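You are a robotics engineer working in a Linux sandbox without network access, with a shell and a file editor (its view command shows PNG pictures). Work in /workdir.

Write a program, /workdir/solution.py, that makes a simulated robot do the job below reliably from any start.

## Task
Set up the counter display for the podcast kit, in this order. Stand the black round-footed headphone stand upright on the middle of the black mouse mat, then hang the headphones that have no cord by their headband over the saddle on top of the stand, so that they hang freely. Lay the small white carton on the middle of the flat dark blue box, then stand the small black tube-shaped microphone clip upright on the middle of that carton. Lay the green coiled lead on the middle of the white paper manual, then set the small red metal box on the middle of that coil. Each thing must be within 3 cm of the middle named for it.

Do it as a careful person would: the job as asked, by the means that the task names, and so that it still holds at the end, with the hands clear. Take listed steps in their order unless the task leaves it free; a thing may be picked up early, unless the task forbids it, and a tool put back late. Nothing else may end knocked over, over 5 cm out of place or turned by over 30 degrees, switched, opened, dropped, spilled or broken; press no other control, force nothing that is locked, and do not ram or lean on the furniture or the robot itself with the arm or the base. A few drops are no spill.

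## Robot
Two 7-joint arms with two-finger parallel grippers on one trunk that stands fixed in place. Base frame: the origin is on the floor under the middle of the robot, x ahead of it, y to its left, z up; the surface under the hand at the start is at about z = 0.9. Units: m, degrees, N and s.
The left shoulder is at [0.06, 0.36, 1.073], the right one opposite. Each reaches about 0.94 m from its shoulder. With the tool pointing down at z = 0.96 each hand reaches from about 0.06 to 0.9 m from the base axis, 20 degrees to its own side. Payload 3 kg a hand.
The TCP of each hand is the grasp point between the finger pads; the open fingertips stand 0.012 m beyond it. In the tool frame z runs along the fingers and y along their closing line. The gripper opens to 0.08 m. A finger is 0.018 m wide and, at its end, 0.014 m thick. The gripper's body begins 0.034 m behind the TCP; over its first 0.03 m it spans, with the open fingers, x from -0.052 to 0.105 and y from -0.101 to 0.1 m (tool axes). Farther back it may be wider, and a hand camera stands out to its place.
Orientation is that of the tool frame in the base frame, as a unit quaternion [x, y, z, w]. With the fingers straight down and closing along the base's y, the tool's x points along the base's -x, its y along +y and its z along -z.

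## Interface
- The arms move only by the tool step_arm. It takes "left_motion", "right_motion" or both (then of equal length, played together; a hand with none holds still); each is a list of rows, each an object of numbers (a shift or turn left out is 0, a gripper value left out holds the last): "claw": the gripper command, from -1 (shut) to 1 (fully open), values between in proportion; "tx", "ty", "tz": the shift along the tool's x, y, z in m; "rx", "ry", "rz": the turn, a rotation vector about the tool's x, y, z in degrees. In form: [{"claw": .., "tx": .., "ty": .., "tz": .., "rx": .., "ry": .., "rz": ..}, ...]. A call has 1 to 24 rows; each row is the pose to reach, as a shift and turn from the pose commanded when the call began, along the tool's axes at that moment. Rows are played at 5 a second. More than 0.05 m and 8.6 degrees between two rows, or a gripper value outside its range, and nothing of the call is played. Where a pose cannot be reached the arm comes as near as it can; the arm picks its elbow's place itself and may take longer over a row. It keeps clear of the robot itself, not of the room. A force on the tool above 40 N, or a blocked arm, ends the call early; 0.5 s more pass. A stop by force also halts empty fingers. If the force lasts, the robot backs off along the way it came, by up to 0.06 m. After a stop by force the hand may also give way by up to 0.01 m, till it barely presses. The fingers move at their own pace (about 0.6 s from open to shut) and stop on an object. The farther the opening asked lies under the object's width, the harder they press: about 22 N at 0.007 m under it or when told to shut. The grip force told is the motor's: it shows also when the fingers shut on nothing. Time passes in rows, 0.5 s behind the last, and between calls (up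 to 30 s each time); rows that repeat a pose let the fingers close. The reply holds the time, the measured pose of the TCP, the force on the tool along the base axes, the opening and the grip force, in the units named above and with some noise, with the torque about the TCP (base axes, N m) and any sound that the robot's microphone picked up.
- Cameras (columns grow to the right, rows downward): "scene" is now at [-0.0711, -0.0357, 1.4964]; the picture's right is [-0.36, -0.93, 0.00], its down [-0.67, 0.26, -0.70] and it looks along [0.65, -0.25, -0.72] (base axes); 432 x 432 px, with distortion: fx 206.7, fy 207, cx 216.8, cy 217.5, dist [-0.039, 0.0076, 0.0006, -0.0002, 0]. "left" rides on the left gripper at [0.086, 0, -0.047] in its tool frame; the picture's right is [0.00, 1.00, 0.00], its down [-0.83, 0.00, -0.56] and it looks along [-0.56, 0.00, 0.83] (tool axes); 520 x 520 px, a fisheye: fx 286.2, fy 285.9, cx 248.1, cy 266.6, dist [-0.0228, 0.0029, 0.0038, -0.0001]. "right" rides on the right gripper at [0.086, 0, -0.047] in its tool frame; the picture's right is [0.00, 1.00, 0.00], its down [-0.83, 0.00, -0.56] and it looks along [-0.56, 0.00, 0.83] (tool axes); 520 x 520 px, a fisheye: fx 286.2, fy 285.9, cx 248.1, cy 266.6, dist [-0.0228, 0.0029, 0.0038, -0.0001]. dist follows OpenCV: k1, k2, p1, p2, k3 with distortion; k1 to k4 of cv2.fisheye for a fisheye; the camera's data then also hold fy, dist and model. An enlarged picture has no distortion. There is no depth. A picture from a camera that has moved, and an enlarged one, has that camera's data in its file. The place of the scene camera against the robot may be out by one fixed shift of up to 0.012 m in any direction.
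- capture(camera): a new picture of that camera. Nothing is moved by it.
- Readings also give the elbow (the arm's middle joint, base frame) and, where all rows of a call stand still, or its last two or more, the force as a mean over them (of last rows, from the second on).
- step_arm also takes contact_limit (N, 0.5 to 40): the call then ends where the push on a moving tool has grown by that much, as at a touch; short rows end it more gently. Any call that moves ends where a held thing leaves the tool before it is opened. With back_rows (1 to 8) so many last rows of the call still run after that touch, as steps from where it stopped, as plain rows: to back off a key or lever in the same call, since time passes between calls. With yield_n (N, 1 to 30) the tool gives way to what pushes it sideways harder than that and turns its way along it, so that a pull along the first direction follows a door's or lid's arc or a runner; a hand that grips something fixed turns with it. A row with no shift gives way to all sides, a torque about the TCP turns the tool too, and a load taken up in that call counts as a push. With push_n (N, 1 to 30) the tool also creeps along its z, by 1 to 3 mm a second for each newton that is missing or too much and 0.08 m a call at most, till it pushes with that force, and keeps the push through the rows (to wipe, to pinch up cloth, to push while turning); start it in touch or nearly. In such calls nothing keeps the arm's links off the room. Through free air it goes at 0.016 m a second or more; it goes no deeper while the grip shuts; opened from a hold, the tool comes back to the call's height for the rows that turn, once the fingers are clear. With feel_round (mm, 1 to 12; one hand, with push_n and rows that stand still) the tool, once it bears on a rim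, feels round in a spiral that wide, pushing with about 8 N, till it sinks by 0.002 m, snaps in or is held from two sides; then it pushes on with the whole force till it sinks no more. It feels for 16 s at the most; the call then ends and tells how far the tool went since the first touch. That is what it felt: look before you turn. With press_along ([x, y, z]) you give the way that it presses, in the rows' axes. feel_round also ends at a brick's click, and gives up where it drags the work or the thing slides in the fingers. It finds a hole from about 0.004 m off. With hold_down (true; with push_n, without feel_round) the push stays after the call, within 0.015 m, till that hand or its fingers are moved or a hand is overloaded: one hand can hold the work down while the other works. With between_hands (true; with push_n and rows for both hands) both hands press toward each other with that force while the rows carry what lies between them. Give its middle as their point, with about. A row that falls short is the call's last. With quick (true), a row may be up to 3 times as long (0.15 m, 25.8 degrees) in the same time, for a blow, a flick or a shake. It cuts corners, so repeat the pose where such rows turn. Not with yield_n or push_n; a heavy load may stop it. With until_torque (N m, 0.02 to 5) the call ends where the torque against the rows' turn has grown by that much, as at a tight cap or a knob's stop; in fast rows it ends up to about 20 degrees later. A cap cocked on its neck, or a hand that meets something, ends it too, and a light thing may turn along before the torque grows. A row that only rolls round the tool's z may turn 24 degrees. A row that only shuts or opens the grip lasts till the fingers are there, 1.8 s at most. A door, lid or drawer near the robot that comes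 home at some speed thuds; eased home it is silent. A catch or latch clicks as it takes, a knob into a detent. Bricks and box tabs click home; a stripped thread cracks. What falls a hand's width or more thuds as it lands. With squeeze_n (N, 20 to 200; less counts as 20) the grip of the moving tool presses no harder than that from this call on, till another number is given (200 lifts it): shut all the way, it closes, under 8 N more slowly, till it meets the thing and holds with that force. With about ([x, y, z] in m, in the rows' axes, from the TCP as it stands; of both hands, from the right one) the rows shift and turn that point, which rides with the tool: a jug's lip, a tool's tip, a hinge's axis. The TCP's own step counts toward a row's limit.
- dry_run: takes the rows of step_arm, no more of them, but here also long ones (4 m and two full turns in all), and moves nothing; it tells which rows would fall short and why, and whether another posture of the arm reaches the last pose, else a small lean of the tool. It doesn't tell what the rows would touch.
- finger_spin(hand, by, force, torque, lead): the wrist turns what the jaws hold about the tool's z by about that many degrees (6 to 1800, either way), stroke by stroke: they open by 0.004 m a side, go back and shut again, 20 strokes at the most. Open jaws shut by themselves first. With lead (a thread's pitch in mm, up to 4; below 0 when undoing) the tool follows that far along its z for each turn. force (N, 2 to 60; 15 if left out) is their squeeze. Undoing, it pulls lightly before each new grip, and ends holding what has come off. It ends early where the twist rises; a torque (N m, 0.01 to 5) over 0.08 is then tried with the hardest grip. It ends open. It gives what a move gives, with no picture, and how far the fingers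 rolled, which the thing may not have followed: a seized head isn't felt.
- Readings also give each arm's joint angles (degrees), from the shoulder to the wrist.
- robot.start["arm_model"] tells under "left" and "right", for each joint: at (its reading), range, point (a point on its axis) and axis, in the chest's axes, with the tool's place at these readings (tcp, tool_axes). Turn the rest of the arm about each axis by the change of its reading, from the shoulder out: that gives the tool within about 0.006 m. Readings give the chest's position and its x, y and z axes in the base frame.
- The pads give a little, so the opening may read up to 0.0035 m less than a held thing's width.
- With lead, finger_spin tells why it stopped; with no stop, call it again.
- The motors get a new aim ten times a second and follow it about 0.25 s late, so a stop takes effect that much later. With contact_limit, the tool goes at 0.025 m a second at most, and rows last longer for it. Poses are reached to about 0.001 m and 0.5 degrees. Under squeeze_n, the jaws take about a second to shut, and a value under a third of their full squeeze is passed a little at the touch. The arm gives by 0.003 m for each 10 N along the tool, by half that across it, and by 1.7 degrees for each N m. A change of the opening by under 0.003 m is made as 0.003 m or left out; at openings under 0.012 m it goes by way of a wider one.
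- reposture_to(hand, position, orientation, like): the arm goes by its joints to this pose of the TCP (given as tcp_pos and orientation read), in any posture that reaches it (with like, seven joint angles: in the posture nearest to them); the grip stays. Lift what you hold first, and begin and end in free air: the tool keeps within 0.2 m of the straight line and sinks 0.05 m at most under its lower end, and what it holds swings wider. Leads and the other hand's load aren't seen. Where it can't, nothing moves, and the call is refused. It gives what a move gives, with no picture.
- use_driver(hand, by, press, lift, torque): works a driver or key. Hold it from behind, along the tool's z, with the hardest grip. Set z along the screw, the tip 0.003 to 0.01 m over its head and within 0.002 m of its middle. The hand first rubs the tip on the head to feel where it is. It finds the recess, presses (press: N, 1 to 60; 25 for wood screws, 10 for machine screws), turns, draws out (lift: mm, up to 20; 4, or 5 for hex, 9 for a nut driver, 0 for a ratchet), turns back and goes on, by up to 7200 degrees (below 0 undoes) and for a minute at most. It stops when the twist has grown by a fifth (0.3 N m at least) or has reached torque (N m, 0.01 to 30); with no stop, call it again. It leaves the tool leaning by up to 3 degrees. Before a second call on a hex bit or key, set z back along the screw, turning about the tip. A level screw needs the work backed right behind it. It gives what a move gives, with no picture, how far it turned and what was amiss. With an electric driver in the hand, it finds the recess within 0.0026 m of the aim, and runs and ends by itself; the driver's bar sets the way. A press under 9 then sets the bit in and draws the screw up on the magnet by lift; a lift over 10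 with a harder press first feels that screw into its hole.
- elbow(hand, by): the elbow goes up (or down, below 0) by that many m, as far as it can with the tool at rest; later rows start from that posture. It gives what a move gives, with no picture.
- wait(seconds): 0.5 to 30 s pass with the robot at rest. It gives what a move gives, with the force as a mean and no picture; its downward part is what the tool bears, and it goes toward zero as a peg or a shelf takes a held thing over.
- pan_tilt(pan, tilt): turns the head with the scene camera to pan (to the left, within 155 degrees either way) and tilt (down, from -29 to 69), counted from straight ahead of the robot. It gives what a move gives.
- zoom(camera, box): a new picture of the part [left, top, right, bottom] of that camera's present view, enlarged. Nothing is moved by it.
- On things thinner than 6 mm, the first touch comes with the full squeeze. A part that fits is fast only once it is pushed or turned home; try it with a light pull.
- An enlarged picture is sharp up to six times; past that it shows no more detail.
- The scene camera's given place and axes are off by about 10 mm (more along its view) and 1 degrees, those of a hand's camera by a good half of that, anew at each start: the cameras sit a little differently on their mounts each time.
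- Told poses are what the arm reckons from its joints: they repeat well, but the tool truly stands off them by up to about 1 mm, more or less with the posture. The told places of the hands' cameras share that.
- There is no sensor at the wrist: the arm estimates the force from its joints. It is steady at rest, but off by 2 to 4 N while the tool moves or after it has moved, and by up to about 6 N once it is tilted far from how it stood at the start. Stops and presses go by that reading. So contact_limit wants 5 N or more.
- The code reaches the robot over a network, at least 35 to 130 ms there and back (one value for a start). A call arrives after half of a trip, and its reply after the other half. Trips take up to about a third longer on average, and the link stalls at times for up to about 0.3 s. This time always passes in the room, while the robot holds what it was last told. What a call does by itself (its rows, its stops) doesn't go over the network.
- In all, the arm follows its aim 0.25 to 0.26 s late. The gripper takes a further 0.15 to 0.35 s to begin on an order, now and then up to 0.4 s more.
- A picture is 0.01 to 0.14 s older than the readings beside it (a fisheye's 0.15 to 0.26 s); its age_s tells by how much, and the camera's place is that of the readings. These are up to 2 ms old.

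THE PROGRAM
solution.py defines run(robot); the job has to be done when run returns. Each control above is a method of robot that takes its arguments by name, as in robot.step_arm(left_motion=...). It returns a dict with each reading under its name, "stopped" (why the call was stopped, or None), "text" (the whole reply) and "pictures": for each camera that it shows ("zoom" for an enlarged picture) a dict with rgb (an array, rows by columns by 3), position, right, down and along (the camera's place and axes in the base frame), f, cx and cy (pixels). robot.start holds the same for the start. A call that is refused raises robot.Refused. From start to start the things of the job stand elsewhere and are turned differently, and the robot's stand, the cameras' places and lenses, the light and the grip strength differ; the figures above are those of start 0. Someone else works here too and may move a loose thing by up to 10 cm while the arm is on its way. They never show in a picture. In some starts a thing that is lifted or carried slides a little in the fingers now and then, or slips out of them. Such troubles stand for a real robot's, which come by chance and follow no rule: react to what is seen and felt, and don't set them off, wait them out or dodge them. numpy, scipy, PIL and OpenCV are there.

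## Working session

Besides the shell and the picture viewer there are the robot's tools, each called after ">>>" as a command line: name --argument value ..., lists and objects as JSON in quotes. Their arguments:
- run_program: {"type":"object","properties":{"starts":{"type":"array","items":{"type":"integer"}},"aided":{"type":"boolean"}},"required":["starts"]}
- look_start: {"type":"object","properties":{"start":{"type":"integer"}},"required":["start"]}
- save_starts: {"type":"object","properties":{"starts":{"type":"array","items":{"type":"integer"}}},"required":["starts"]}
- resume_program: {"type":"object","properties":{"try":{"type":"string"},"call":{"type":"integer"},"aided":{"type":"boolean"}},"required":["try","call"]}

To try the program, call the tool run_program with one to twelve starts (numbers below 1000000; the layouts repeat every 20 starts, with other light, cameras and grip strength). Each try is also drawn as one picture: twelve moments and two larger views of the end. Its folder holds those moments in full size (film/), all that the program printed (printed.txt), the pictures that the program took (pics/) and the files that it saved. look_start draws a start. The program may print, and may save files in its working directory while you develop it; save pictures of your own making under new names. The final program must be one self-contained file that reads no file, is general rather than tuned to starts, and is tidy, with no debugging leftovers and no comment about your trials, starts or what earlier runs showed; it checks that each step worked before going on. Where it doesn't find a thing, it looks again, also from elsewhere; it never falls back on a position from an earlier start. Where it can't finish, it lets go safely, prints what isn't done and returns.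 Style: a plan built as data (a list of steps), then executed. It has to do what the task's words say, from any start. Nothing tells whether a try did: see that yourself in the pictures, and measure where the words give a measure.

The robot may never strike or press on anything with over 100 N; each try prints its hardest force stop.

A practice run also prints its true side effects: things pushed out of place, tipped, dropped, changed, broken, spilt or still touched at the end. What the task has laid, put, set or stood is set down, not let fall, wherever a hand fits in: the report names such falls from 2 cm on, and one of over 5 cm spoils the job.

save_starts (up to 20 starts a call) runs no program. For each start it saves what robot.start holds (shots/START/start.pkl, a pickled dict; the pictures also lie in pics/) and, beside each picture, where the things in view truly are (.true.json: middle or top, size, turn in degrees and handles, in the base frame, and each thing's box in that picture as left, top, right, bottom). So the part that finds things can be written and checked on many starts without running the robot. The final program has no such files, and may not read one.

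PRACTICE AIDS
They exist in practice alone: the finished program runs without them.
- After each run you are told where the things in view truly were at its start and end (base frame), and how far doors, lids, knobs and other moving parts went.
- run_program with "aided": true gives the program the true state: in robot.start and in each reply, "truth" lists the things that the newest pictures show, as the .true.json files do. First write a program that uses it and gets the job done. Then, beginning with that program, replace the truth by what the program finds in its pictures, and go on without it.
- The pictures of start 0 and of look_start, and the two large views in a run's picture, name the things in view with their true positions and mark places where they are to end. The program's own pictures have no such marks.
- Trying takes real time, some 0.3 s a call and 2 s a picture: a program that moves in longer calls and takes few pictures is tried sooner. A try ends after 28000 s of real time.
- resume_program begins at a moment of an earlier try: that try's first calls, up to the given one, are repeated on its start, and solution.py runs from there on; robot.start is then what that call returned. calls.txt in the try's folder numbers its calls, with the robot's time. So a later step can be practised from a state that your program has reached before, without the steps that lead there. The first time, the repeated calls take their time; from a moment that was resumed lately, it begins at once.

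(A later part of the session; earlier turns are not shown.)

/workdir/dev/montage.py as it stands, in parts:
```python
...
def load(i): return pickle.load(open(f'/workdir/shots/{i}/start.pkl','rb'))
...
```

>>> run_program --starts '[0,1,4,9]' --aided true

```text
start 0: the program ran to its end; ended at 194 s after 104 calls; force stops 0; side effects: none; picture: runs/009_start0/film.png
truly, at the start (base frame, m): headphone stand middle [0.524, 0.048, 1.011], turned 173.0 degrees; mouse mat middle [0.362, -0.203, 0.901], turned -48.0 degrees; spare headphones middle [0.371, -0.469, 1.004], turned 99.0 degrees; headphone stand saddle top [0.524, 0.048, 1.121], turned 173.0 degrees; microphone carton middle [0.631, -0.161, 0.93], turned 0.0 degrees; adapter box middle [0.745, -0.424, 0.925], turned 168.0 degrees; microphone clip middle [0.349, 0.101, 0.935], turned 75.0 degrees; coiled lead middle [0.74, -0.658, 0.915], turned 140.0 degrees; manual middle [0.447, -0.734, 0.907], turned 78.0 degrees; direct box middle [0.594, -0.572, 0.912], turned 80.0 degrees
truly, at the end (base frame, m): headphone stand middle [0.359, -0.202, 1.014], turned 42.0 degrees; mouse mat middle [0.362, -0.203, 0.901], turned -48.0 degrees; spare headphones middle [0.359, -0.203, 1.032], turned 43.0 degrees; headphone stand saddle top [0.359, -0.202, 1.124], turned 42.0 degrees; microphone carton middle [0.745, -0.425, 0.98], turned -12.0 degrees; adapter box middle [0.745, -0.424, 0.925], turned 168.0 degrees; microphone clip middle [0.745, -0.425, 1.045], turned 59.0 degrees; coiled lead middle [0.446, -0.735, 0.927], turned 138.0 degrees; manual middle [0.447, -0.734, 0.907], turned 78.0 degrees; direct box middle [0.449, -0.734, 0.953], turned 138.0 degrees; boom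 forearm middle [0.149, 0.595, 1.275], turned to -0.0 degrees (shut -40.0, open 60.0)
truly, parts that move: rear case latch turns from 0 (shut) to 80 (open) degrees: -0 at the start, -0 to -0 on the way, -0 at the end; boom forearm turns from -40 (shut) to 60 (open) degrees: -0 at the start, -0 to -0 on the way, -0 at the end; channel four level knob turns from 0 (shut) to 270 (open) degrees: 110 at the start, 110 to 110 on the way, 110 at the end; channel four bass knob turns from 0 (shut) to 270 (open) degrees: 70 at the start, 70 to 70 on the way, 70 at the end; channel four treble knob turns from 0 (shut) to 270 (open) degrees: 135 at the start, 135 to 135 on the way, 135 at the end; channel three level knob turns from 0 (shut) to 270 (open) degrees: 160 at the start, 160 to 160 on the way, 160 at the end; channel three bass knob turns from 0 (shut) to 270 (open) degrees: 110 at the start, 110 to 110 on the way, 110 at the end; channel three treble knob turns from 0 (shut) to 270 (open) degrees: 70 at the start, 70 to 70 on the way, 70 at the end
 62 moved 0 mm 0 at [ 0.745 -0.425  0.926] y168 t0 ERR 0 -1 1 a0 (tilt 0) 0.1s
[171.1 #90]   follow red box close True  q 0.93 n 62 moved 2 mm 0 at [ 0.593 -0.571  0.912] y79 t0 ERR -1 1 0 a0 (tilt 0) 0.0s
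[172.9 #91] step_arm r rows 4 [ 0.593 -0.571  0.973] w 0.0723 g 0.0 F [-0.2, -0.1, -0.4] 
[172.9 #92] capture right frame 32
[172.9 #92]   follow red box close True  q 0.93 n 62 moved 1 mm 0 at [ 0.592 -0.572  0.912] y79 t0 ERR -2 0 0 a0 (tilt 0) 0.0s
[174.2 #93] step_arm r rows 2 [ 0.592 -0.572  0.962] w 0.0723 g 0.1 F [-1.1, 0.2, -0.4] 
[176.6 #94] step_arm r rows 9 guard [ 0.592 -0.572  0.918] w 0.0723 g 0.1 F [-0.2, -0.2, -0.6] 
[176.6 #95] capture right frame 33
[176.6 #95]   follow red box close True  q 0.86 n 31 moved 1 mm 0 at [ 0.593 -0.572  0.911] y80 t0 ERR -1 0 -1 a0 (tilt 0) 0.0s
[178.5 #96] step_arm r rows 2 [ 0.593 -0.572  0.918] w 0.0499 g 21.9 F [0.2, -0.8, -1.0] 
[182.1 #97] step_arm r rows 15 [ 0.444 -0.735  0.981] w 0.0499 g 21.8 F [0.8, -1.1, -0.8] 
[182.1 #98] capture right frame 34
[182.1 #98]   held red box q 0.81 n 22 moved 0 mm 0 at [ 0.444 -0.734  0.975] y137 t1 ERR -2 0 0 a0 (tilt 1)
[182.1 #98]   follow coil close True  q 0.88 n 175 moved 2 mm 1 at [ 0.445 -0.734  0.928] y138 t1 ERR -1 1 1 a0 (tilt 2) 0.1s
[183.5 #99] step_arm r rows 2 [ 0.447 -0.734  0.973] w 0.0499 g 22.0 F [0.4, -1.4, -0.8] 
[186.2 #100] step_arm r rows 14 guard [ 0.447 -0.735  0.959] w 0.0499 g 22.5 F [0.2, -1.6, 0.1] stopped in row 10 (right hand): the force on the tool changed by as much as was asked; the commanded pose now lies on the row's line, as far along as the tool got
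[186.2 #100]   lowered True dz 0.0
[187.6 #101] step_arm r rows 2 [ 0.447 -0.735  0.959] w 0.072 g 0.1 F [0.1, -1.5, 1.0] 
[189.9 #102] step_arm r rows 8 [ 0.447 -0.736  1.084] w 0.072 g 0.1 F [0.5, -0.5, -0.7] 
[189.9 #103] capture right frame 35
[189.9 #103]   follow red box close True  q 0.93 n 62 moved 2 mm 0 at [ 0.448 -0.734  0.954] y137 t1 ERR -1 0 1 a0 (tilt 2) 0.0s
[189.9 #103]   follow coil close True  q 0.88 n 221 moved 1 mm 0 at [ 0.445 -0.734  0.928] y137 t1 ERR -1 1 1 a0 (tilt 3) 0.1s
[189.9 #103] PERFORMED red box True 0.0020
[193.8 #104] reposture_to r dq 0 [ 0.38  -0.499  1.42 ] w 0.072 g 0.0 F [-0.7, -0.5, 0.2] 
done: stand the headphone stand on the mouse mat
done: hang the headphones over the stand's saddle
done: lay the carton on the blue box
done: stand the microphone clip on the carton
done: lay the coiled lead on the manual
done: set the red box on the coil

start 1: the program ran to its end; ended at 181 s after 106 calls; force stops 0; side effects: none; picture: runs/009_start1/film.png
truly, at the start (base frame, m): headphone stand middle [0.549, 0.234, 1.011], turned 21.0 degrees; mouse mat middle [0.37, 0.029, 0.901], turned -178.0 degrees; spare headphones middle [0.532, -0.262, 1.004], turned -11.0 degrees; headphone stand saddle top [0.549, 0.234, 1.121], turned 21.0 degrees; microphone carton middle [0.765, 0.362, 0.93], turned 0.0 degrees; adapter box middle [0.697, -0.029, 0.925], turned 83.0 degrees; microphone clip middle [0.372, 0.51, 0.935], turned -75.0 degrees; coiled lead middle [0.782, -0.433, 0.915], turned -57.0 degrees; manual middle [0.484, -0.585, 0.907], turned -71.0 degrees; direct box middle [0.798, -0.221, 0.912], turned 156.0 degrees
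truly, at the end (base frame, m): headphone stand middle [0.37, 0.03, 1.014], turned 32.0 degrees; mouse mat middle [0.37, 0.029, 0.901], turned -178.0 degrees; spare headphones middle [0.371, 0.029, 1.032], turned 32.0 degrees; headphone stand saddle top [0.371, 0.03, 1.124], turned 32.0 degrees; microphone carton middle [0.697, -0.027, 0.98], turned 84.0 degrees; adapter box middle [0.697, -0.029, 0.925], turned 82.0 degrees; microphone clip middle [0.697, -0.026, 1.045], turned -75.0 degrees; coiled lead middle [0.483, -0.585, 0.926], turned -71.0 degrees; manual middle [0.483, -0.586, 0.907], turned -72.0 degrees; direct box middle [0.484, -0.585, 0.949], turned 110.0 degrees
truly, parts that move: rear case latch turns from 0 (shut) to 80 (open) degrees: -0 at the start, -0 to -0 on the way, -0 at the end; channel four level knob turns from 0 (shut) to 270 (open) degrees: 110 at the start, 110 to 110 on the way, 110 at the end; channel four bass knob turns from 0 (shut) to 270 (open) degrees: 70 at the start, 70 to 70 on the way, 70 at the end; channel four treble knob turns from 0 (shut) to 270 (open) degrees: 135 at the start, 135 to 135 on the way, 135 at the end; channel four input slides from 0 (shut) to 0 (open) mm: -0 at the start, -0 to -0 on the way, -0 at the end; channel three level knob turns from 0 (shut) to 270 (open) degrees: 160 at the start, 160 to 160 on the way, 160 at the end; channel three bass knob turns from 0 (shut) to 270 (open) degrees: 110 at the start, 110 to 110 on the way, 110 at the end; channel three input slides from 0 (shut) to 0 (open) mm: -0 at the start, -0 to -0 on the way, -0 at the end
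.13 q 0.60 n 45 at [0.725 0.    0.925] y-2 t0 ERR 28 29 0 a-85 (tilt 0) 0.1s
[157.9 #92]   follow red box close True  q 0.93 n 62 moved 2 mm 0 at [ 0.798 -0.222  0.912] y-24 t0 ERR 0 -1 0 a0 (tilt 0) 0.0s
[159.6 #93] step_arm r rows 4 [ 0.798 -0.221  0.973] w 0.0714 g 0.1 F [0.2, -1.3, 1.2] 
[159.6 #94] capture right frame 32
[159.6 #94]   follow red box close True  q 0.93 n 62 moved 0 mm 0 at [ 0.798 -0.222  0.912] y-24 t0 ERR 0 -1 0 a0 (tilt 0) 0.0s
[160.7 #95] step_arm r rows 2 [ 0.798 -0.223  0.961] w 0.0714 g 0.0 F [-0.9, 0.0, 0.6] 
[163.0 #96] step_arm r rows 9 guard [ 0.798 -0.222  0.918] w 0.0714 g 0.0 F [-0.9, 0.6, 0.3] 
[163.0 #97] capture right frame 33
[163.0 #97]   follow red box close True  q 0.85 n 29 moved 1 mm 0 at [ 0.798 -0.222  0.911] y-24 t0 ERR 0 -1 -1 a0 (tilt 0) 0.0s
[165.4 #98] step_arm r rows 2 [ 0.798 -0.222  0.918] w 0.0499 g 40.7 F [-0.9, -0.1, 1.4] 
[170.4 #99] step_arm r rows 22 [ 0.483 -0.585  0.979] w 0.0499 g 41.0 F [-0.1, 0.9, -2.0] 
[170.4 #100] capture right frame 34
[170.4 #100]   held red box q 0.81 n 22 moved 0 mm 0 at [ 0.483 -0.585  0.972] y-71 t0 ERR -1 0 -1 a0 (tilt 1)
[170.4 #100]   follow coil close True  q 0.84 n 171 moved 1 mm 1 at [ 0.482 -0.586  0.925] y-70 t0 ERR 0 0 -1 a0 (tilt 2) 0.1s
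[171.6 #101] step_arm r rows 2 [ 0.482 -0.586  0.971] w 0.0499 g 40.9 F [1.1, -0.7, -1.8] 
[174.0 #102] step_arm r rows 14 guard [ 0.483 -0.586  0.96 ] w 0.0499 g 41.1 F [0.8, 0.4, -1.8] stopped in row 9 (right hand): the force on the tool changed by as much as was asked; the commanded pose now lies on the row's line, as far along as the tool got
[174.0 #102]   lowered True dz 3.2
[175.4 #103] step_arm r rows 2 [ 0.483 -0.585  0.959] w 0.0718 g 0.1 F [0.1, 0.1, -0.1] 
[177.5 #104] step_arm r rows 8 [ 0.483 -0.586  1.085] w 0.0718 g 0.1 F [0.4, 0.7, -0.6] 
[177.5 #105] capture right frame 35
[177.5 #105]   follow red box close True  q 0.93 n 62 moved 1 mm 1 at [ 0.483 -0.586  0.95 ] y-70 t0 ERR -1 -1 1 a0 (tilt 7) 0.0s
[177.5 #105]   follow coil close True  q 0.90 n 222 moved 1 mm 0 at [ 0.484 -0.586  0.925] y-70 t0 ERR 1 -1 -1 a0 (tilt 2) 0.1s
[177.5 #105] PERFORMED red box True 0.0007
[181.1 #106] reposture_to r dq 1 [ 0.38 -0.5   1.42] w 0.0718 g 0.0 F [0.2, 0.4, -0.2] 
done: stand the headphone stand on the mouse mat
done: hang the headphones over the stand's saddle
done: lay the carton on the blue box
done: stand the microphone clip on the carton
done: lay the coiled lead on the manual
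done: set the red box on the coil

start 4: the program ran to its end; ended at 258 s after 147 calls; force stops 0; side effects: spare headphones was dropped, not set down; picture: runs/009_start4/film.png
truly, at the start (base frame, m): headphone stand middle [0.277, 0.201, 1.011], turned 102.0 degrees; mouse mat middle [0.271, -0.013, 0.901], turned -70.0 degrees; spare headphones middle [0.42, -0.318, 1.004], turned -162.0 degrees; headphone stand saddle top [0.277, 0.201, 1.121], turned 102.0 degrees; microphone carton middle [0.58, 0.188, 0.93], turned 0.0 degrees; adapter box middle [0.578, -0.121, 0.925], turned -77.0 degrees; microphone clip middle [0.466, 0.308, 0.935], turned 39.0 degrees; coiled lead middle [0.566, -0.618, 0.915], turned 5.0 degrees; manual middle [0.271, -0.546, 0.909], turned -123.0 degrees; direct box middle [0.582, -0.386, 0.912], turned 107.0 degrees
truly, at the end (base frame, m): headphone stand middle [0.27, -0.012, 1.014], turned 50.0 degrees; mouse mat middle [0.271, -0.013, 0.901], turned -70.0 degrees; spare headphones middle [0.358, -0.157, 0.938], turned -158.0 degrees; headphone stand saddle top [0.27, -0.012, 1.124], turned 50.0 degrees; microphone carton middle [0.584, -0.122, 0.98], turned -76.0 degrees; adapter box middle [0.578, -0.121, 0.925], turned -77.0 degrees; microphone clip middle [0.584, -0.12, 1.045], turned 44.0 degrees; coiled lead middle [0.272, -0.542, 0.928], turned -33.0 degrees; manual middle [0.27, -0.546, 0.909], turned -123.0 degrees; direct box middle [0.273, -0.54, 0.95], turned 147.0 degrees
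truly, parts that move: rear case latch turns from 0 (shut) to 80 (open) degrees: -0 at the start, -0 to -0 on the way, -0 at the end; channel four level knob turns from 0 (shut) to 270 (open) degrees: 110 at the start, 110 to 110 on the way, 110 at the end; channel four bass knob turns from 0 (shut) to 270 (open) degrees: 70 at the start, 70 to 70 on the way, 70 at the end; channel three level knob turns from 0 (shut) to 270 (open) degrees: 160 at the start, 160 to 160 on the way, 160 at the end; channel four treble knob turns from 0 (shut) to 270 (open) degrees: 135 at the start, 135 to 135 on the way, 135 at the end; channel three bass knob turns from 0 (shut) to 270 (open) degrees: 110 at the start, 110 to 110 on the way, 110 at the end; channel two level knob turns from 0 (shut) to 270 (open) degrees: 135 at the start, 135 to 135 on the way, 135 at the end; channel three treble knob turns from 0 (shut) to 270 (open) degrees: 70 at the start, 70 to 70 on the way, 70 at the end
 [-2.1, -1.3, 0.8] 
[237.0 #133] capture right frame 52
[237.0 #133]   follow red box close True  q 0.93 n 62 moved 2 mm 0 at [ 0.582 -0.386  0.913] y107 t0 ERR 0 0 1 a0 (tilt 0) 0.0s
[238.6 #134] step_arm r rows 4 [ 0.586 -0.399  0.972] w 0.0714 g 0.0 F [-0.9, 0.4, 1.8] 
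[238.6 #135] capture right frame 53
[238.6 #135]   follow red box close True  q 0.93 n 62 moved 1 mm 0 at [ 0.581 -0.386  0.913] y107 t0 ERR -1 0 1 a0 (tilt 0) 0.0s
[239.8 #136] step_arm r rows 2 [ 0.584 -0.397  0.96 ] w 0.0714 g 0.1 F [-0.9, 0.5, 0.9] 
[242.2 #137] step_arm r rows 9 guard [ 0.582 -0.387  0.92 ] w 0.0714 g 0.0 F [-0.7, -0.6, 0.9] 
[242.2 #138] capture right frame 54
[242.2 #138]   follow red box close True  q 0.86 n 32 moved 1 mm 0 at [ 0.582 -0.385  0.912] y107 t0 ERR 0 1 0 a0 (tilt 0) 0.0s
[244.3 #139] step_arm r rows 2 [ 0.582 -0.386  0.918] w 0.0499 g 38.9 F [-0.7, -0.2, 0.8] 
[248.3 #140] step_arm r rows 17 [ 0.273 -0.542  0.98 ] w 0.0499 g 39.4 F [0.7, -1.0, -2.8] 
[248.3 #141] capture right frame 55
[248.3 #141]   held red box q 0.84 n 26 moved 0 mm 0 at [ 0.272 -0.541  0.973] y147 t0 ERR -1 -1 0 a0 (tilt 1)
[248.3 #141]   follow coil close True  q 0.93 n 143 moved 1 mm 0 at [ 0.273 -0.542  0.923] y-32 t0 ERR 1 0 -5 a0 (tilt 1) 0.1s
[249.5 #142] step_arm r rows 2 [ 0.274 -0.542  0.969] w 0.0499 g 38.6 F [-0.5, -1.6, -1.5] 
[251.2 #143] step_arm r rows 13 guard [ 0.275 -0.542  0.962] w 0.0499 g 39.3 F [-2.4, -0.8, 1.1] stopped in row 6 (right hand): the force on the tool changed by as much as was asked; the commanded pose now lies on the row's line, as far along as the tool got
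[251.2 #143]   lowered True dz 6.8
[252.7 #144] step_arm r rows 2 [ 0.276 -0.542  0.962] w 0.0718 g 0.0 F [-1.5, -1.0, 0.1] 
[254.9 #145] step_arm r rows 8 [ 0.287 -0.55   1.085] w 0.0718 g 0.0 F [-0.2, -1.0, -0.6] 
[254.9 #146] capture right frame 56
[254.9 #146]   follow red box close True  q 0.93 n 62 moved 2 mm 1 at [ 0.272 -0.54   0.949] y146 t0 ERR -1 0 -1 a0 (tilt 8) 0.0s
[254.9 #146]   follow coil close True  q 0.95 n 179 moved 1 mm 1 at [ 0.273 -0.543  0.924] y-31 t0 ERR 1 -1 -4 a2 (tilt 1) 0.1s
[254.9 #146] PERFORMED red box True 0.0024
[257.6 #147] reposture_to r dq 1 [ 0.38  -0.499  1.42 ] w 0.0718 g 0.0 F [0.4, -1.3, -1.5] 
done: stand the headphone stand on the mouse mat
NOT DONE: hang the headphones over the stand's saddle
done: lay the carton on the blue box
done: stand the microphone clip on the carton
done: lay the coiled lead on the manual
done: set the red box on the coil

start 9: the program ran to its end; ended at 175 s after 105 calls; force stops 0; side effects: none; picture: runs/009_start9/film.png
truly, at the start (base frame, m): headphone stand middle [0.348, 0.14, 1.011], turned 107.0 degrees; mouse mat middle [0.302, -0.083, 0.901], turned 69.0 degrees; spare headphones middle [0.412, -0.308, 1.004], turned -86.0 degrees; headphone stand saddle top [0.348, 0.14, 1.121], turned 107.0 degrees; microphone carton middle [0.537, 0.214, 0.93], turned 0.0 degrees; adapter box middle [0.611, -0.234, 0.925], turned -70.0 degrees; microphone clip middle [0.397, 0.25, 0.935], turned 176.0 degrees; coiled lead middle [0.735, -0.64, 0.915], turned -178.0 degrees; manual middle [0.374, -0.551, 0.909], turned 118.0 degrees; direct box middle [0.684, -0.401, 0.912], turned -39.0 degrees
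truly, at the end (base frame, m): headphone stand middle [0.301, -0.082, 1.014], turned 39.0 degrees; mouse mat middle [0.302, -0.083, 0.901], turned 69.0 degrees; spare headphones middle [0.301, -0.083, 1.032], turned -140.0 degrees; headphone stand saddle top [0.301, -0.083, 1.124], turned 39.0 degrees; microphone carton middle [0.61, -0.234, 0.98], turned -71.0 degrees; adapter box middle [0.611, -0.234, 0.925], turned -71.0 degrees; microphone clip middle [0.607, -0.234, 1.045], turned 180.0 degrees; coiled lead middle [0.378, -0.552, 0.928], turned 178.0 degrees; manual middle [0.377, -0.551, 0.908], turned 118.0 degrees; direct box middle [0.379, -0.552, 0.95], turned -2.0 degrees
truly, parts that move: rear case latch turns from 0 (shut) to 80 (open) degrees: -0 at the start, -0 to -0 on the way, -0 at the end; channel four level knob turns from 0 (shut) to 270 (open) degrees: 110 at the start, 110 to 110 on the way, 110 at the end; channel four bass knob turns from 0 (shut) to 270 (open) degrees: 70 at the start, 70 to 70 on the way, 70 at the end; channel three level knob turns from 0 (shut) to 270 (open) degrees: 160 at the start, 160 to 160 on the way, 160 at the end; channel four treble knob turns from 0 (shut) to 270 (open) degrees: 135 at the start, 135 to 135 on the way, 135 at the end; channel three bass knob turns from 0 (shut) to 270 (open) degrees: 110 at the start, 110 to 110 on the way, 110 at the end; channel two level knob turns from 0 (shut) to 270 (open) degrees: 135 at the start, 135 to 135 on the way, 135 at the end; channel four input slides from 0 (shut) to 0 (open) mm: -0 at the start, -0 to -0 on the way, -0 at the end
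 moved 2 mm 0 at [ 0.685 -0.401  0.913] y140 t0 ERR 1 0 1 a0 (tilt 0) 0.0s
[155.4 #92] step_arm r rows 4 [ 0.695 -0.41   0.971] w 0.0716 g 0.0 F [-0.9, -0.9, -0.9] 
[155.4 #93] capture right frame 32
[155.4 #93]   follow red box close True  q 0.93 n 62 moved 0 mm 0 at [ 0.685 -0.401  0.912] y140 t0 ERR 1 0 0 a0 (tilt 0) 0.0s
[156.5 #94] step_arm r rows 2 [ 0.693 -0.408  0.96 ] w 0.0716 g 0.1 F [-2.1, 0.2, -1.2] 
[158.9 #95] step_arm r rows 9 guard [ 0.685 -0.4    0.918] w 0.0716 g 0.1 F [-1.5, 0.3, -2.2] 
[158.9 #96] capture right frame 33
[158.9 #96]   follow red box close True  q 0.86 n 32 moved 1 mm 0 at [ 0.685 -0.401  0.912] y140 t0 ERR 1 0 0 a0 (tilt 0) 0.0s
[160.9 #97] step_arm r rows 2 [ 0.685 -0.4    0.918] w 0.0498 g 20.6 F [-2.0, -0.3, -1.5] 
[164.9 #98] step_arm r rows 17 [ 0.373 -0.552  0.981] w 0.0498 g 21.4 F [-2.6, 1.3, -4.7] 
[164.9 #99] capture right frame 34
[164.9 #99]   held red box q 0.84 n 26 moved 0 mm 0 at [ 0.374 -0.552  0.975] y176 t2 ERR 1 1 0 a1 (tilt 3)
[164.9 #99]   follow coil close True  q 0.90 n 147 moved 2 mm 1 at [ 0.374 -0.552  0.929] y177 t2 ERR 0 0 1 a0 (tilt 4) 0.1s
[166.1 #100] step_arm r rows 2 [ 0.376 -0.551  0.974] w 0.0498 g 21.1 F [-0.8, -1.5, -3.8] 
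[168.8 #101] step_arm r rows 13 guard [ 0.375 -0.551  0.958] w 0.0498 g 20.4 F [-0.7, -1.3, 0.3] stopped in row 11 (right hand): the force on the tool changed by as much as was asked; the commanded pose now lies on the row's line, as far along as the tool got
[168.8 #101]   lowered True dz -2.3
[170.2 #102] step_arm r rows 2 [ 0.375 -0.551  0.958] w 0.072 g 0.0 F [-1.7, -0.8, 0.0] 
[172.3 #103] step_arm r rows 8 [ 0.392 -0.55   1.08 ] w 0.072 g 0.0 F [-1.9, 0.8, -2.3] 
[172.3 #104] capture right frame 35
[172.3 #104]   follow red box close True  q 0.93 n 62 moved 2 mm 0 at [ 0.378 -0.552  0.954] y177 t2 ERR -1 0 4 a0 (tilt 10) 0.0s
[172.3 #104]   follow coil close True  q 0.94 n 226 moved 3 mm 0 at [ 0.377 -0.552  0.929] y177 t2 ERR -1 0 1 a0 (tilt 4) 0.1s
[172.3 #104]   follow blue box far True  q 0.88 n 43 moved 12 mm 1 at [ 0.611 -0.23   0.925] y109 t0 ERR 0 4 0 a0 (tilt 0) 0.0s
[172.3 #104] PERFORMED red box True 0.0010
[174.7 #105] reposture_to r dq 1 [ 0.379 -0.5    1.421] w 0.072 g 0.0 F [-1.3, 0.6, -0.6] 
done: stand the headphone stand on the mouse mat
done: hang the headphones over the stand's saddle
done: lay the carton on the blue box
done: stand the microphone clip on the carton
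done: lay the coiled lead on the manual
done: set the red box on the coil
```

```bash
ls /workdir/runs
```

```text
002_start0
003_start0
004_start0
005_start0
005_start13
005_start19
007_start0
008_start0
009_start0
009_start1
009_start4
009_start9
```

```bash
cd /workdir; sed -n '18,110p' runs/009_start4/printed.txt | cut -c1-330
```

```text
[ 10.3 #9]    mat q 0.98 n 891 at [ 0.27  -0.013  0.901] y110 t0 ERR -1 0 0 a0 (tilt 0)
[ 10.3 #9]    stand q 0.99 n 922 at [0.275 0.2   1.011] y101 t0 ERR -2 -1 0 a0 (tilt 0)
[ 10.3 #9]    clip q 0.98 n 322 at [0.465 0.308 0.935] y6 t0 ERR -1 0 0 a0 (tilt 0)
[ 10.3 #9] CHOOSE stand -> mat left cost 0.0/0.5 lean 0 h 3 1.2s
[ 39.3 #10] reposture_to l dq 1 [0.272 0.199 1.243] w 0.08 g 0.1 F [1.9, -1.4, 0.9] 
[ 39.3 #11] capture left frame 5
[ 39.3 #11]   follow stand close True  q 0.93 n 83 moved 2 mm 0 at [0.276 0.202 1.011] y102 t0 ERR -1 1 0 a0 (tilt 0) 0.0s
[ 40.9 #12] step_arm l rows 4 [0.273 0.201 1.172] w 0.0601 g 0.1 F [-0.2, -1.2, 1.2] 
[ 40.9 #13] capture left frame 6
[ 40.9 #13]   seek stand 0.13 q 0.95 n 117 at [0.332 0.178 1.011] y99 t0 ERR -12 6 0 a1 (tilt 0) 0.2s
[ 40.9 #13]   follow stand close True  q 0.95 n 117 moved 61 mm 3 at [0.332 0.178 1.011] y99 t0 ERR -12 6 0 a1 (tilt 0) 0.3s
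[ 42.9 #14] step_arm l rows 5 [0.273 0.201 1.242] w 0.0601 g 0.1 F [1.8, -0.7, 0.3] 
stand the headphone stand on the mouse mat: the stand has moved
[ 42.9 #14] CHOOSE stand -> mat left cost 0.0/0.4 lean 0 h 3 0.9s
[ 48.6 #15] reposture_to l dq 1 [0.329 0.177 1.242] w 0.0601 g 0.0 F [0.0, -2.4, 1.0] 
[ 48.6 #16] capture left frame 7
[ 48.6 #16]   follow stand close True  q 0.95 n 96 moved 13 mm 1 at [0.343 0.171 1.011] y98 t0 ERR -1 -1 0 a-1 (tilt 0) 0.0s
[ 50.2 #17] step_arm l rows 4 [0.34  0.171 1.172] w 0.0601 g 0.0 F [0.1, -2.0, 1.7] 
[ 50.2 #18] capture left frame 8
[ 50.2 #18]   follow stand close True  q 0.95 n 98 moved 0 mm 0 at [0.344 0.171 1.011] y98 t0 ERR 0 -1 0 a0 (tilt 0) 0.0s
[ 51.4 #19] step_arm l rows 2 [0.34  0.171 1.16 ] w 0.0601 g 0.0 F [1.7, -0.9, 0.8] 
[ 53.8 #20] step_arm l rows 9 guard [0.34  0.171 1.116] w 0.0601 g 0.0 F [0.4, -2.6, 2.6] 
[ 53.8 #21] capture left frame 9
[ 53.8 #21]   follow stand close True  q 0.96 n 109 moved 0 mm 0 at [0.344 0.171 1.011] y98 t0 ERR 0 -1 0 a0 (tilt 0) 0.0s
[ 55.3 #22] step_arm l rows 2 [0.341 0.171 1.117] w 0.0257 g 38.9 F [0.3, -1.6, 2.5] 
[ 58.7 #23] step_arm l rows 14 [ 0.268 -0.013  1.141] w 0.0257 g 38.5 F [1.2, -1.5, -0.6] 
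[ 58.7 #24] capture left frame 10
[ 58.7 #24]   held stand q 0.80 n 35 moved 0 mm 0 at [ 0.27  -0.014  1.035] y50 t0 ERR -1 0 3 a0 (tilt 0)
[ 58.7 #24]   follow mat close True  q 0.94 n 93 moved 1 mm 0 at [ 0.27  -0.013  0.902] y110 t0 ERR -1 0 1 a0 (tilt 0) 0.0s
[ 59.9 #25] step_arm l rows 2 [ 0.268 -0.011  1.135] w 0.0257 g 39.1 F [0.5, -3.1, -1.6] 
[ 62.5 #26] step_arm l rows 14 guard [ 0.268 -0.011  1.122] w 0.0257 g 39.1 F [-1.0, -1.5, -1.5] stopped in row 10 (left hand): the force on the tool changed by as much as was asked; the commanded pose now lies on the row's line, as far along as the tool got
[ 62.5 #26]   lowered True dz 2.5
[ 64.1 #27] step_arm l rows 2 [ 0.268 -0.011  1.122] w 0.0597 g 0.1 F [0.4, -1.4, 1.1] 
[ 66.3 #28] step_arm l rows 8 [ 0.268 -0.011  1.247] w 0.0597 g 0.0 F [0.4, -2.0, 0.0] 
[ 66.3 #29] capture left frame 11
[ 66.3 #29]   seek stand 0.13 q 0.29 n 133 at [ 0.338 -0.121  1.011] y-138 t0 ERR 68 -109 -3 a171 (tilt 0) 0.3s
[ 66.3 #29]   follow stand close True  q 0.80 n 39 moved 2 mm 1 at [ 0.268 -0.011  1.014] y50 t0 ERR -2 1 0 a1 (tilt 0) 0.3s
[ 66.3 #29]   follow mat close True  q 0.95 n 117 moved 1 mm 0 at [ 0.269 -0.013  0.902] y110 t0 ERR -2 0 1 a0 (tilt 0) 0.0s
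[ 66.3 #29] PERFORMED stand True 0.0013
[ 66.3 #29] CHOOSE headphones -> stand right cost 0.0/0.7 lean 0 h 3 1.1s
[ 70.0 #30] reposture_to l dq 0 [0.38 0.32 1.42] w 0.0597 g 0.1 F [1.3, -3.3, 1.8] 
[ 72.3 #31] reposture_to r dq 2 [ 0.421 -0.318  1.231] w 0.08 g 0.1 F [0.6, -1.6, 0.2] 
[ 72.3 #32] capture right frame 12
[ 72.3 #32]   follow blue box far True  q 0.88 n 142 moved 7 mm 2 at [ 0.58  -0.115  0.924] y104 t0 ERR 2 6 -1 a2 (tilt 0) 0.0s
[ 72.3 #32]   follow headphones close True  q 0.97 n 150 moved 2 mm 0 at [ 0.422 -0.317  1.005] y17 t0 ERR 2 1 1 a0 (tilt 0) 0.0s
[ 74.0 #33] step_arm r rows 4 [ 0.422 -0.318  1.161] w 0.0651 g 0.0 F [-1.2, -0.5, 0.9] 
[ 74.0 #34] capture right frame 13
[ 74.0 #34]   follow headphones close True  q 0.97 n 139 moved 1 mm 0 at [ 0.422 -0.318  1.005] y17 t0 ERR 2 0 1 a0 (tilt 0) 0.1s
[ 75.2 #35] step_arm r rows 2 [ 0.421 -0.317  1.149] w 0.0651 g 0.1 F [-0.1, -1.3, 0.4] 
[ 77.6 #36] step_arm r rows 9 guard [ 0.422 -0.317  1.106] w 0.0651 g 0.1 F [-1.8, -1.4, 0.6] 
[ 77.6 #37] capture right frame 14
[ 77.6 #37]   follow headphones close True  q 0.96 n 115 moved 1 mm 0 at [ 0.423 -0.317  1.005] y18 t0 ERR 3 1 1 a0 (tilt 0) 0.0s
[ 79.7 #38] step_arm r rows 2 [ 0.422 -0.317  1.106] w 0.0359 g 39.1 F [-1.5, -1.9, -0.1] 
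[ 81.1 #39] step_arm r rows 14 [ 0.398 -0.252  1.153] w 0.0257 g 0.0 F [-1.2, -1.4, 0.0] stopped in row 6 (right hand): the held thing left the tool; the commanded pose is now the measured one
hang the headphones over the stand's saddle: stopped in row 6 (right hand): the held thing left the tool; the commanded pose is now the measured one
[ 84.7 #40] step_arm r rows 15 guard [ 0.398 -0.252  1.096] w 0.0 g 30.6 F [-0.8, -1.0, 0.3] 
[ 86.1 #41] step_arm r rows 2 [ 0.398 -0.252  1.096] w 0.0199 g 0.1 F [-0.7, -0.9, 0.3] 
[ 88.3 #42] step_arm r rows 8 [ 0.398 -0.252  1.221] w 0.0199 g 0.1 F [-0.1, -0.7, -0.9] 
[ 90.9 #43] reposture_to r dq 1 [ 0.38 -0.5   1.42] w 0.0199 g 0.1 F [0.3, -0.3, -0.4] 
[ 90.9 #44] capture left frame 15
[ 90.9 #45] capture right frame 16
[ 90.9 #46] capture scene frame 17
[ 90.9 #46]   seek headphones 0.25 q 0.54 n 442 at [ 0.231 -0.127  1.053] y98 t0 ERR -127 30 115 a76 (tilt 100) 1.6s
[ 90.9 #46]   seek headphones 2 q 0.54 n 440 at [ 0.231 -0.127  1.053] y97 t0 ERR -127 30 115 a76 (tilt 100) 3.0s
[ 98.8 #47] reposture_to r dq 1 [ 0.257 -0.252  1.28 ] w 0.0199 g 0.0 F [0.6, -0.4, -0.7] 
[ 98.8 #48] capture right frame 18
[ 98.8 #48]   seek headphones 0.25 q 0.49 n 897 at [ 0.378 -0.208  1.004] y21 t0 ERR 20 -51 66 a-1 (tilt 100) 1.1s
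[ 98.8 #48]   seek headphones 2 q 0.49 n 897 at [ 0.378 -0.208  1.004] y21 t0 ERR 20 -51 66 a-1 (tilt 100) 2.6s
[105.5 #49] reposture_to r dq 1 [ 0.358 -0.65   1.28 ] w 0.0199 g 0.0 F [-0.7, 0.6, 0.1] 
[105.5 #50] capture right frame 19
[105.5 #50]   seek headphones 0.25 q 0.51 n 1022 at [ 0.377 -0.208  1.004] y21 t0 ERR 19 -51 66 a-1 (tilt 100) 0.9s
[105.5 #50]   seek headphones 2 q 0.51 n 1022 at [ 0.377 -0.208  1.004] y21 t0 ERR 19 -51 66 a-1 (tilt 100) 2.2s
[111.2 #51] reposture_to r dq 0 [ 0.358 -0.3    1.281] w 0.0199 g 0.1 F [-2.0, -1.8, -0.4] 
[111.2 #52] capture right frame 20
[111.2 #52]   seek headphones 0.25 q 0.52 n 1181 at [ 0.378 -0.207  1.004] y21 t0 ERR 20 -50 66 a-1 (tilt 100) 1.0s
[111.2 #52]   seek headphones 2 q 0.52 n 1181 at [ 0.378 -0.207  1.004] y21 t0 ERR 20 -50 66 a-1 (tilt 100) 1.9s
[116.8 #53] reposture_to r dq 1 [ 0.38 -0.5   1.42] w 0.0199 g 0.0 F [-1.3, -0.9, -0.5] 
[119.3 #54] reposture_to l dq 2 [0.358 0.1   1.28 ] w 0.0597 g 0.1 F [1.4, -1.5, -0.2] 
[119.3 #55] capture left frame 21
[119.3 #55]   seek headphones 0.25 q 0.53 n 1372 at [ 0.377 -0.208  1.004] y21 t0 ERR 19 -51 66 a-1 (tilt 100) 1.3s
[119.3 #55]   seek headphones 2 q 0.53 n 1372 at [ 0.377 -0.208  1.004] y21 t0 ERR 19 -51 66 a-1 (tilt 100) 2.6s
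the headphones is not to be seen
[119.3 #55] PERFORMED headphones False inf
[119.3 #55] CHOOSE carton -> blue box left cost 0.0/0.8 lean 0 h 3 1.3s
[128.1 #56] reposture_to l dq 4 [0.58  0.188 1.072] w 0.0597 g 0.0 F [1.4, -2.3, 0.2] 
[128.1 #57] capture left frame 22
[128.1 #57]   follow blue box far True  q 0.80 n 66 moved 8 mm 1 at [ 0.58  -0.123  0.925] y103 t0 ERR 2 -2 0 a1 (tilt 0) 0.0s
[128.1 #57]   follow carton close True  q 0.95 n 116 moved 1 mm 0 at [0.579 0.187 0.93 ] y0 t0 ERR -1 -1 0 a0 (tilt 0) 0.0s
[129.7 #58] step_arm l rows 4 [0.579 0.188 1.002] w 0.08 g 0.0 F [0.3, -2.6, 1.1] 
[129.7 #59] capture left frame 23
[129.7 #59]   follow carton close True  q 0.96 n 116 moved 2 mm 0 at [0.579 0.185 0.931] y0 t0 ERR -1 -3 1 a0 (tilt 0) 0.0s
[130.8 #60] step_arm l rows 2 [0.579 0.185 0.99 ] w 0.08 g 0.2 F [0.5, -2.8, -0.1] 
[133.2 #61] step_arm l rows 9 guard [0.58  0.185 0.948] w 0.08 g 0.2 F [0.9, 0.0, 2.1] 
```

View /workdir/runs/009_start4/film.png

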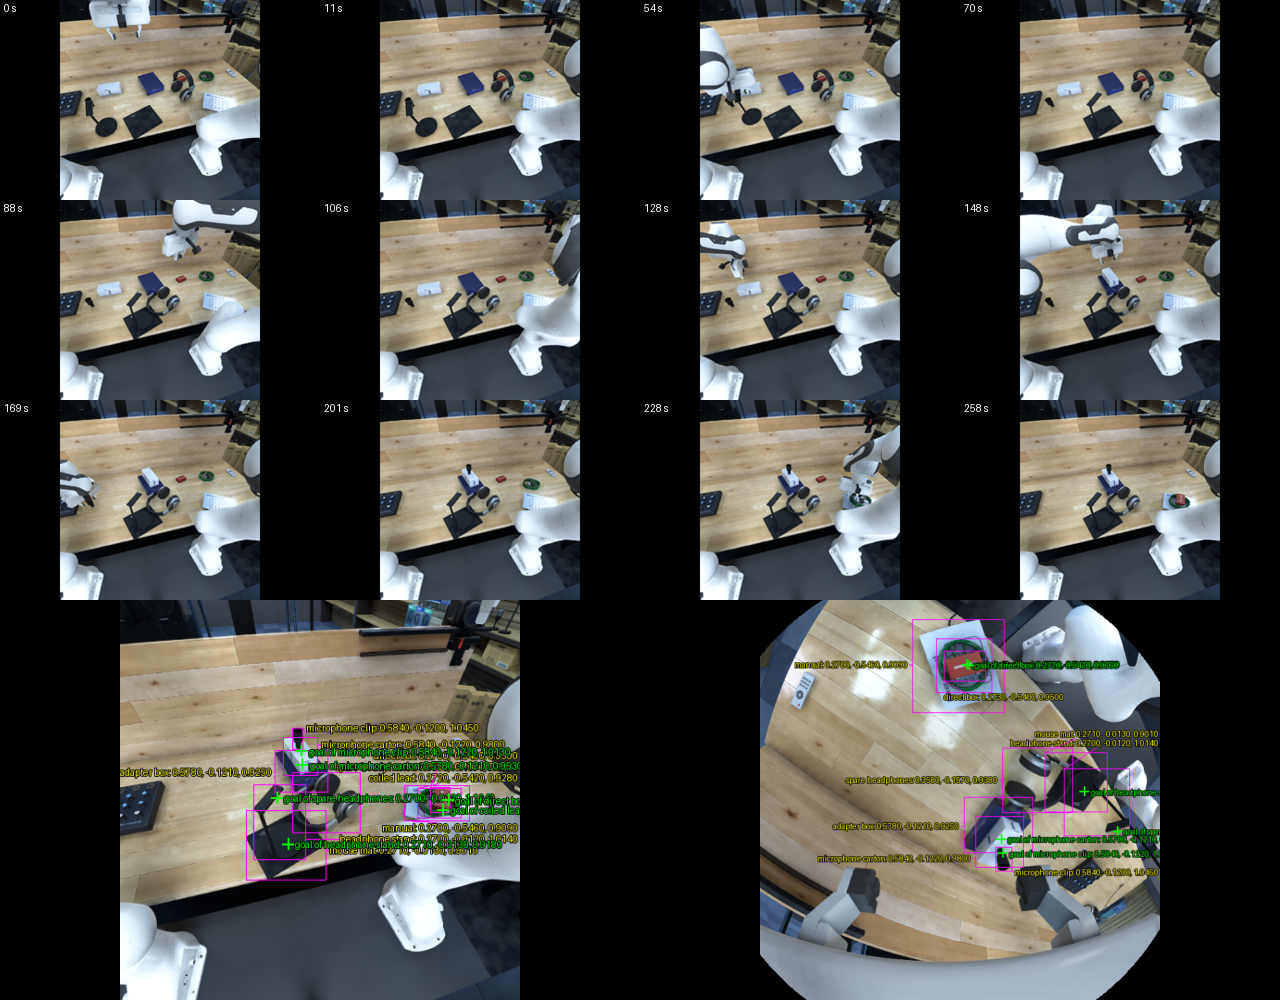

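```bash
cd /workdir; cp solution.py dev/last_full.py; python - <<'E'
import pickle,numpy as np
r=pickle.load(open('runs/009_start4/rec.pkl','rb'))
for c,k,rep in r['calls']:
    if rep.get('stopped') and 'left the tool' in rep['stopped']:
        for row in k['right_motion']: print({a:round(b,4) for a,b in row.items()})
        print(rep['text'])
E
sed -n 34,42p runs/009_start4/calls.txt
cat > solution.py <<'E'
import numpy as np
def run(robot):
    def show(r):
        t={e['name']:e for e in r.get('truth',[])}.get('spare headphones')
        p=np.array(r['right_tcp_pos'])
        print(r['clock'],p,r['right_width'],r['right_grip_force'],r['right_ft_force'],r['stopped'],t and (np.round(np.array(t['centre'])-p,4),t['yaw'],t['tilt']))
    show(robot.start)
    for i in range(30):
        r=robot.step_arm(right_motion=[{'tz':-0.01 if i<4 else 0,'ty':0 if i<4 else 0.006}]); show(r)
        if r['right_width']<0.02: break
    r=robot.wait(seconds=1); show(r)
E
```

```text
{'tx': -0.0, 'ty': 0.0001, 'tz': -0.015, 'rx': -0.0, 'ry': 0.0, 'rz': -0.0}
{'tx': -0.0001, 'ty': 0.0002, 'tz': -0.03, 'rx': -0.0, 'ry': 0.0, 'rz': -0.0}
{'tx': 0.0006, 'ty': 0.018, 'tz': -0.0343, 'rx': 0.0182, 'ry': 0.016, 'rz': -2.1065}
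{'tx': 0.0019, 'ty': 0.0511, 'tz': -0.0424, 'rx': 0.0521, 'ry': 0.0458, 'rz': -6.0185}
{'tx': 0.0026, 'ty': 0.069, 'tz': -0.0468, 'rx': 0.0704, 'ry': 0.0619, 'rz': -8.125}
{'tx': 0.003, 'ty': 0.0778, 'tz': -0.0467, 'rx': 0.0795, 'ry': 0.0699, 'rz': -9.1723}
{'tx': 0.0039, 'ty': 0.1012, 'tz': -0.0466, 'rx': 0.1034, 'ry': 0.0909, 'rz': -11.9336}
{'tx': 0.0052, 'ty': 0.1342, 'tz': -0.0464, 'rx': 0.1372, 'ry': 0.1206, 'rz': -15.8374}
{'tx': 0.0067, 'ty': 0.172, 'tz': -0.0462, 'rx': 0.176, 'ry': 0.1547, 'rz': -20.3124}
{'tx': 0.0083, 'ty': 0.2098, 'tz': -0.046, 'rx': 0.2148, 'ry': 0.1888, 'rz': -24.7875}
{'tx': 0.0096, 'ty': 0.2428, 'tz': -0.0458, 'rx': 0.2486, 'ry': 0.2185, 'rz': -28.6913}
{'tx': 0.0105, 'ty': 0.2662, 'tz': -0.0457, 'rx': 0.2725, 'ry': 0.2396, 'rz': -31.4525}
{'tx': 0.0109, 'ty': 0.275, 'tz': -0.0456, 'rx': 0.2816, 'ry': 0.2475, 'rz': -32.4999}
{'tx': 0.0109, 'ty': 0.275, 'tz': -0.0456, 'rx': 0.2816, 'ry': 0.2475, 'rz': -32.4999}
clock: 81.1
left_tcp_pos: [0.3803, 0.3203, 1.4198]
left_orientation: [0.344, 0.939, 0.003, 0.0]
left_ft_force: [1.1, 0.1, 2.3]
left_ft_torque: [0.02, 0.18, 0.0]
left_width: 0.0597
left_grip_force: 0.1
left_joint angles: [7.6, -28.6, -0.2, 93.7, -0.4, 114.9, -32.9]
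left_elbow: [-0.0181, 0.3709, 1.3899]
right_tcp_pos: [0.3979, -0.2519, 1.1533]
right_orientation: [-0.228, 0.974, 0.0, -0.002]
right_ft_force: [-1.2, -1.4, 0.0]
right_ft_torque: [0.21, -0.18, -0.04]
right_width: 0.0257
right_grip_force: 0.0
right_joint angles: [34.8, -38.4, -13.6, 141.2, -8.6, 76.7, -0.2]
right_elbow: [-0.039, -0.4521, 1.3712]
right joints allow a turn about the tool's z of: [190.0, -260.0]
chest position: [0.0001, 0.0002, 1.0729]
chest axes: [[1.0, -0.0001, -0.0001], [0.0001, 1.0, -0.0002], [0.0001, 0.0002, 1.0]]
head pan, tilt: [-14.5, 48.8]
stopped in row 6 (right hand): the held thing left the tool; the commanded pose is now the measured one
{'tx': 0.0039, 'ty': 0.0, 'tz': -0.0145, 'rx': 0.0, 'ry': 0.0, 'rz': 0.0}
{'tx': 0.0079, 'ty': 0.0, 'tz': -0.029, 'rx': 0.0, 'ry': 0.0, 'rz': 0.0}
{'tx': 0.0168, 'ty': 0.0017, 'tz': -0.0269, 'rx': -0.7419, 'ry': -0.0164, 'rz': 2.6208}
{'tx': 0.0365, 'ty': 0.0054, 'tz': -0.0224, 'rx': -2.3742, 'ry': -0.0526, 'rz': 8.3864}
{'tx': 0.0562, 'ty': 0.0092, 'tz': -0.0179, 'rx': -4.0065, 'ry': -0.0887, 'rz': 14.1521}
{'tx': 0.0651, 'ty': 0.0108, 'tz': -0.0158, 'rx': -4.7485, 'ry': -0.1052, 'rz': 16.7729}
{'tx': 0.0699, 'ty': 0.0118, 'tz': -0.0145, 'rx': -5.1473, 'ry': -0.114, 'rz': 18.1818}
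{'tx': 0.0828, 'ty': 0.0142, 'tz': -0.011, 'rx': -6.23, 'ry': -0.138, 'rz': 22.006}
{'tx': 0.1018, 'ty': 0.0179, 'tz': -0.0059, 'rx': -7.8255, 'ry': -0.1733, 'rz': 27.6417}
{'tx': 0.1249, 'ty': 0.0223, 'tz': 0.0004, 'rx': -9.7628, 'ry': -0.2162, 'rz': 34.485}
{'tx': 0.1501, 'ty': 0.0271, 'tz': 0.0072, 'rx': -11.8712, 'ry': -0.2629, 'rz': 41.9322}
{'tx': 0.1752, 'ty': 0.0319, 'tz': 0.0141, 'rx': -13.9795, 'ry': -0.3096, 'rz': 49.3793}
{'tx': 0.1984, 'ty': 0.0363, 'tz': 0.0203, 'rx': -15.9169, 'ry': -0.3525, 'rz': 56.2227}
{'tx': 0.2174, 'ty': 0.0399, 'tz': 0.0255, 'rx': -17.5123, 'ry': -0.3878, 'rz': 61.8584}
{'tx': 0.2303, 'ty': 0.0424, 'tz': 0.029, 'rx': -18.595, 'ry': -0.4118, 'rz': 65.6826}
{'tx': 0.2351, 'ty': 0.0433, 'tz': 0.0303, 'rx': -18.9939, 'ry': -0.4206, 'rz': 67.0915}
{'tx': 0.2351, 'ty': 0.0433, 'tz': 0.0303, 'rx': -18.9939, 'ry': -0.4206, 'rz': 67.0915}
clock: 198.8
left_tcp_pos: [0.3799, 0.3202, 1.4196]
left_orientation: [0.342, 0.94, 0.0, -0.001]
left_ft_force: [0.4, -3.0, 1.3]
left_ft_torque: [0.32, 0.08, 0.02]
left_width: 0.0655
left_grip_force: 0.0
left_joint angles: [7.3, -28.6, -0.1, 93.7, -0.1, 115.0, -32.8]
left_elbow: [-0.0178, 0.37, 1.3899]
right_tcp_pos: [0.4279, -0.5425, 0.9544]
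right_orientation: [0.293, 0.947, 0.046, -0.123]
right_ft_force: [-0.3, -0.1, 0.5]
right_ft_torque: [-0.02, -0.08, -0.05]
right_width: 0.0
right_grip_force: 30.0
right_joint angles: [-20.5, -5.5, -6.9, 141.4, 2.4, 58.8, 5.7]
right_elbow: [0.1049, -0.3868, 1.3949]
right joints allow a turn about the tool's z of: [110.0, -210.0]
chest position: [-0.0001, 0.0001, 1.0729]
chest axes: [[1.0, -0.0001, 0.0001], [0.0001, 1.0, -0.0001], [-0.0001, 0.0001, 1.0]]
head pan, tilt: [-14.5, 48.8]
stopped in row 11 (right hand): the held thing left the tool; the commanded pose is now the measured one
34 74.1 s capture
35 75.2 s step_arm
36 77.6 s step_arm
37 77.7 s capture
38 79.7 s step_arm
39 81.1 s step_arm
40 84.7 s step_arm
41 86.1 s step_arm
42 88.3 s step_arm
```

>>> resume_program --try "009_start4" --call 38 --aided true

```text
start 4: the program ran to its end; ended at 85 s after 6 calls; force stops 0; side effects: spare headphones was dropped, not set down; picture: runs/010_start4/film.png
truly, at the start (base frame, m): headphone stand middle [0.277, 0.201, 1.011], turned 102.0 degrees; mouse mat middle [0.271, -0.013, 0.901], turned -70.0 degrees; spare headphones middle [0.42, -0.318, 1.004], turned -162.0 degrees; headphone stand saddle top [0.277, 0.201, 1.121], turned 102.0 degrees; microphone carton middle [0.58, 0.188, 0.93], turned 0.0 degrees; adapter box middle [0.578, -0.121, 0.925], turned -77.0 degrees; microphone clip middle [0.466, 0.308, 0.935], turned 39.0 degrees; coiled lead middle [0.566, -0.618, 0.915], turned 5.0 degrees; manual middle [0.271, -0.546, 0.909], turned -123.0 degrees; direct box middle [0.582, -0.386, 0.912], turned 107.0 degrees
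truly, at the end (base frame, m): headphone stand middle [0.27, -0.012, 1.014], turned 50.0 degrees; mouse mat middle [0.271, -0.013, 0.901], turned -70.0 degrees; spare headphones middle [0.368, -0.157, 0.938], turned -162.0 degrees; headphone stand saddle top [0.27, -0.012, 1.124], turned 50.0 degrees; microphone carton middle [0.58, 0.188, 0.93], turned 0.0 degrees; adapter box middle [0.578, -0.121, 0.925], turned -77.0 degrees; microphone clip middle [0.466, 0.308, 0.935], turned 39.0 degrees; coiled lead middle [0.566, -0.618, 0.915], turned 5.0 degrees; manual middle [0.271, -0.546, 0.909], turned -123.0 degrees; direct box middle [0.582, -0.386, 0.912], turned 107.0 degrees; offcut of cable middle [0.237, -0.602, 0.882]
truly, parts that move: channel four level knob turns from 0 (shut) to 270 (open) degrees: 110 at the start, 110 to 110 on the way, 110 at the end; channel four bass knob turns from 0 (shut) to 270 (open) degrees: 70 at the start, 70 to 70 on the way, 70 at the end; channel three level knob turns from 0 (shut) to 270 (open) degrees: 160 at the start, 160 to 160 on the way, 160 at the end; channel four treble knob turns from 0 (shut) to 270 (open) degrees: 135 at the start, 135 to 135 on the way, 135 at the end; channel three bass knob turns from 0 (shut) to 270 (open) degrees: 110 at the start, 110 to 110 on the way, 110 at the end; channel two level knob turns from 0 (shut) to 270 (open) degrees: 135 at the start, 135 to 135 on the way, 135 at the end; channel three treble knob turns from 0 (shut) to 270 (open) degrees: 70 at the start, 70 to 70 on the way, 70 at the end; channel four input slides from 0 (shut) to 0 (open) mm: -0 at the start, -0 to -0 on the way, -0 at the end
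79.7 [ 0.422  -0.3174  1.1066] 0.0359 38.8 [-1.5, -1.9, -0.1] None (array([-0.002 , -0.0006, -0.1026]), -162.0, 0)
80.4 [ 0.4223 -0.3177  1.1163] 0.0359 38.8 [-0.9, -2.2, -3.6] None (array([-0.0023, -0.0003, -0.1023]), -162.0, 0)
81.3 [ 0.4214 -0.3174  1.126 ] 0.0359 39.3 [-1.2, -1.4, -3.4] None (array([-0.0024, -0.0006, -0.102 ]), -162.0, 0)
82.0 [ 0.4215 -0.3175  1.1363] 0.0359 38.5 [-1.3, 0.1, -4.3] None (array([-0.0015, -0.0005, -0.1023]), -162.0, 0)
83.1 [ 0.4218 -0.3175  1.147 ] 0.0222 0.0 [-1.2, 0.3, 0.0] stopped in row 1 (right hand): the held thing left the tool; the commanded pose is now the measured one (array([-0.0218,  0.0645, -0.156 ]), -162.0, 40)
83.9 [ 0.4202 -0.3117  1.1468] 0.0 27.8 [0.1, -0.9, 0.1] None (array([-0.0522,  0.1547, -0.2088]), -162.0, 100)
85.4 [ 0.4203 -0.3118  1.1468] 0.0 28.4 [-0.1, -0.7, 0.2] None (array([-0.0523,  0.1548, -0.2088]), -162.0, 100)
```

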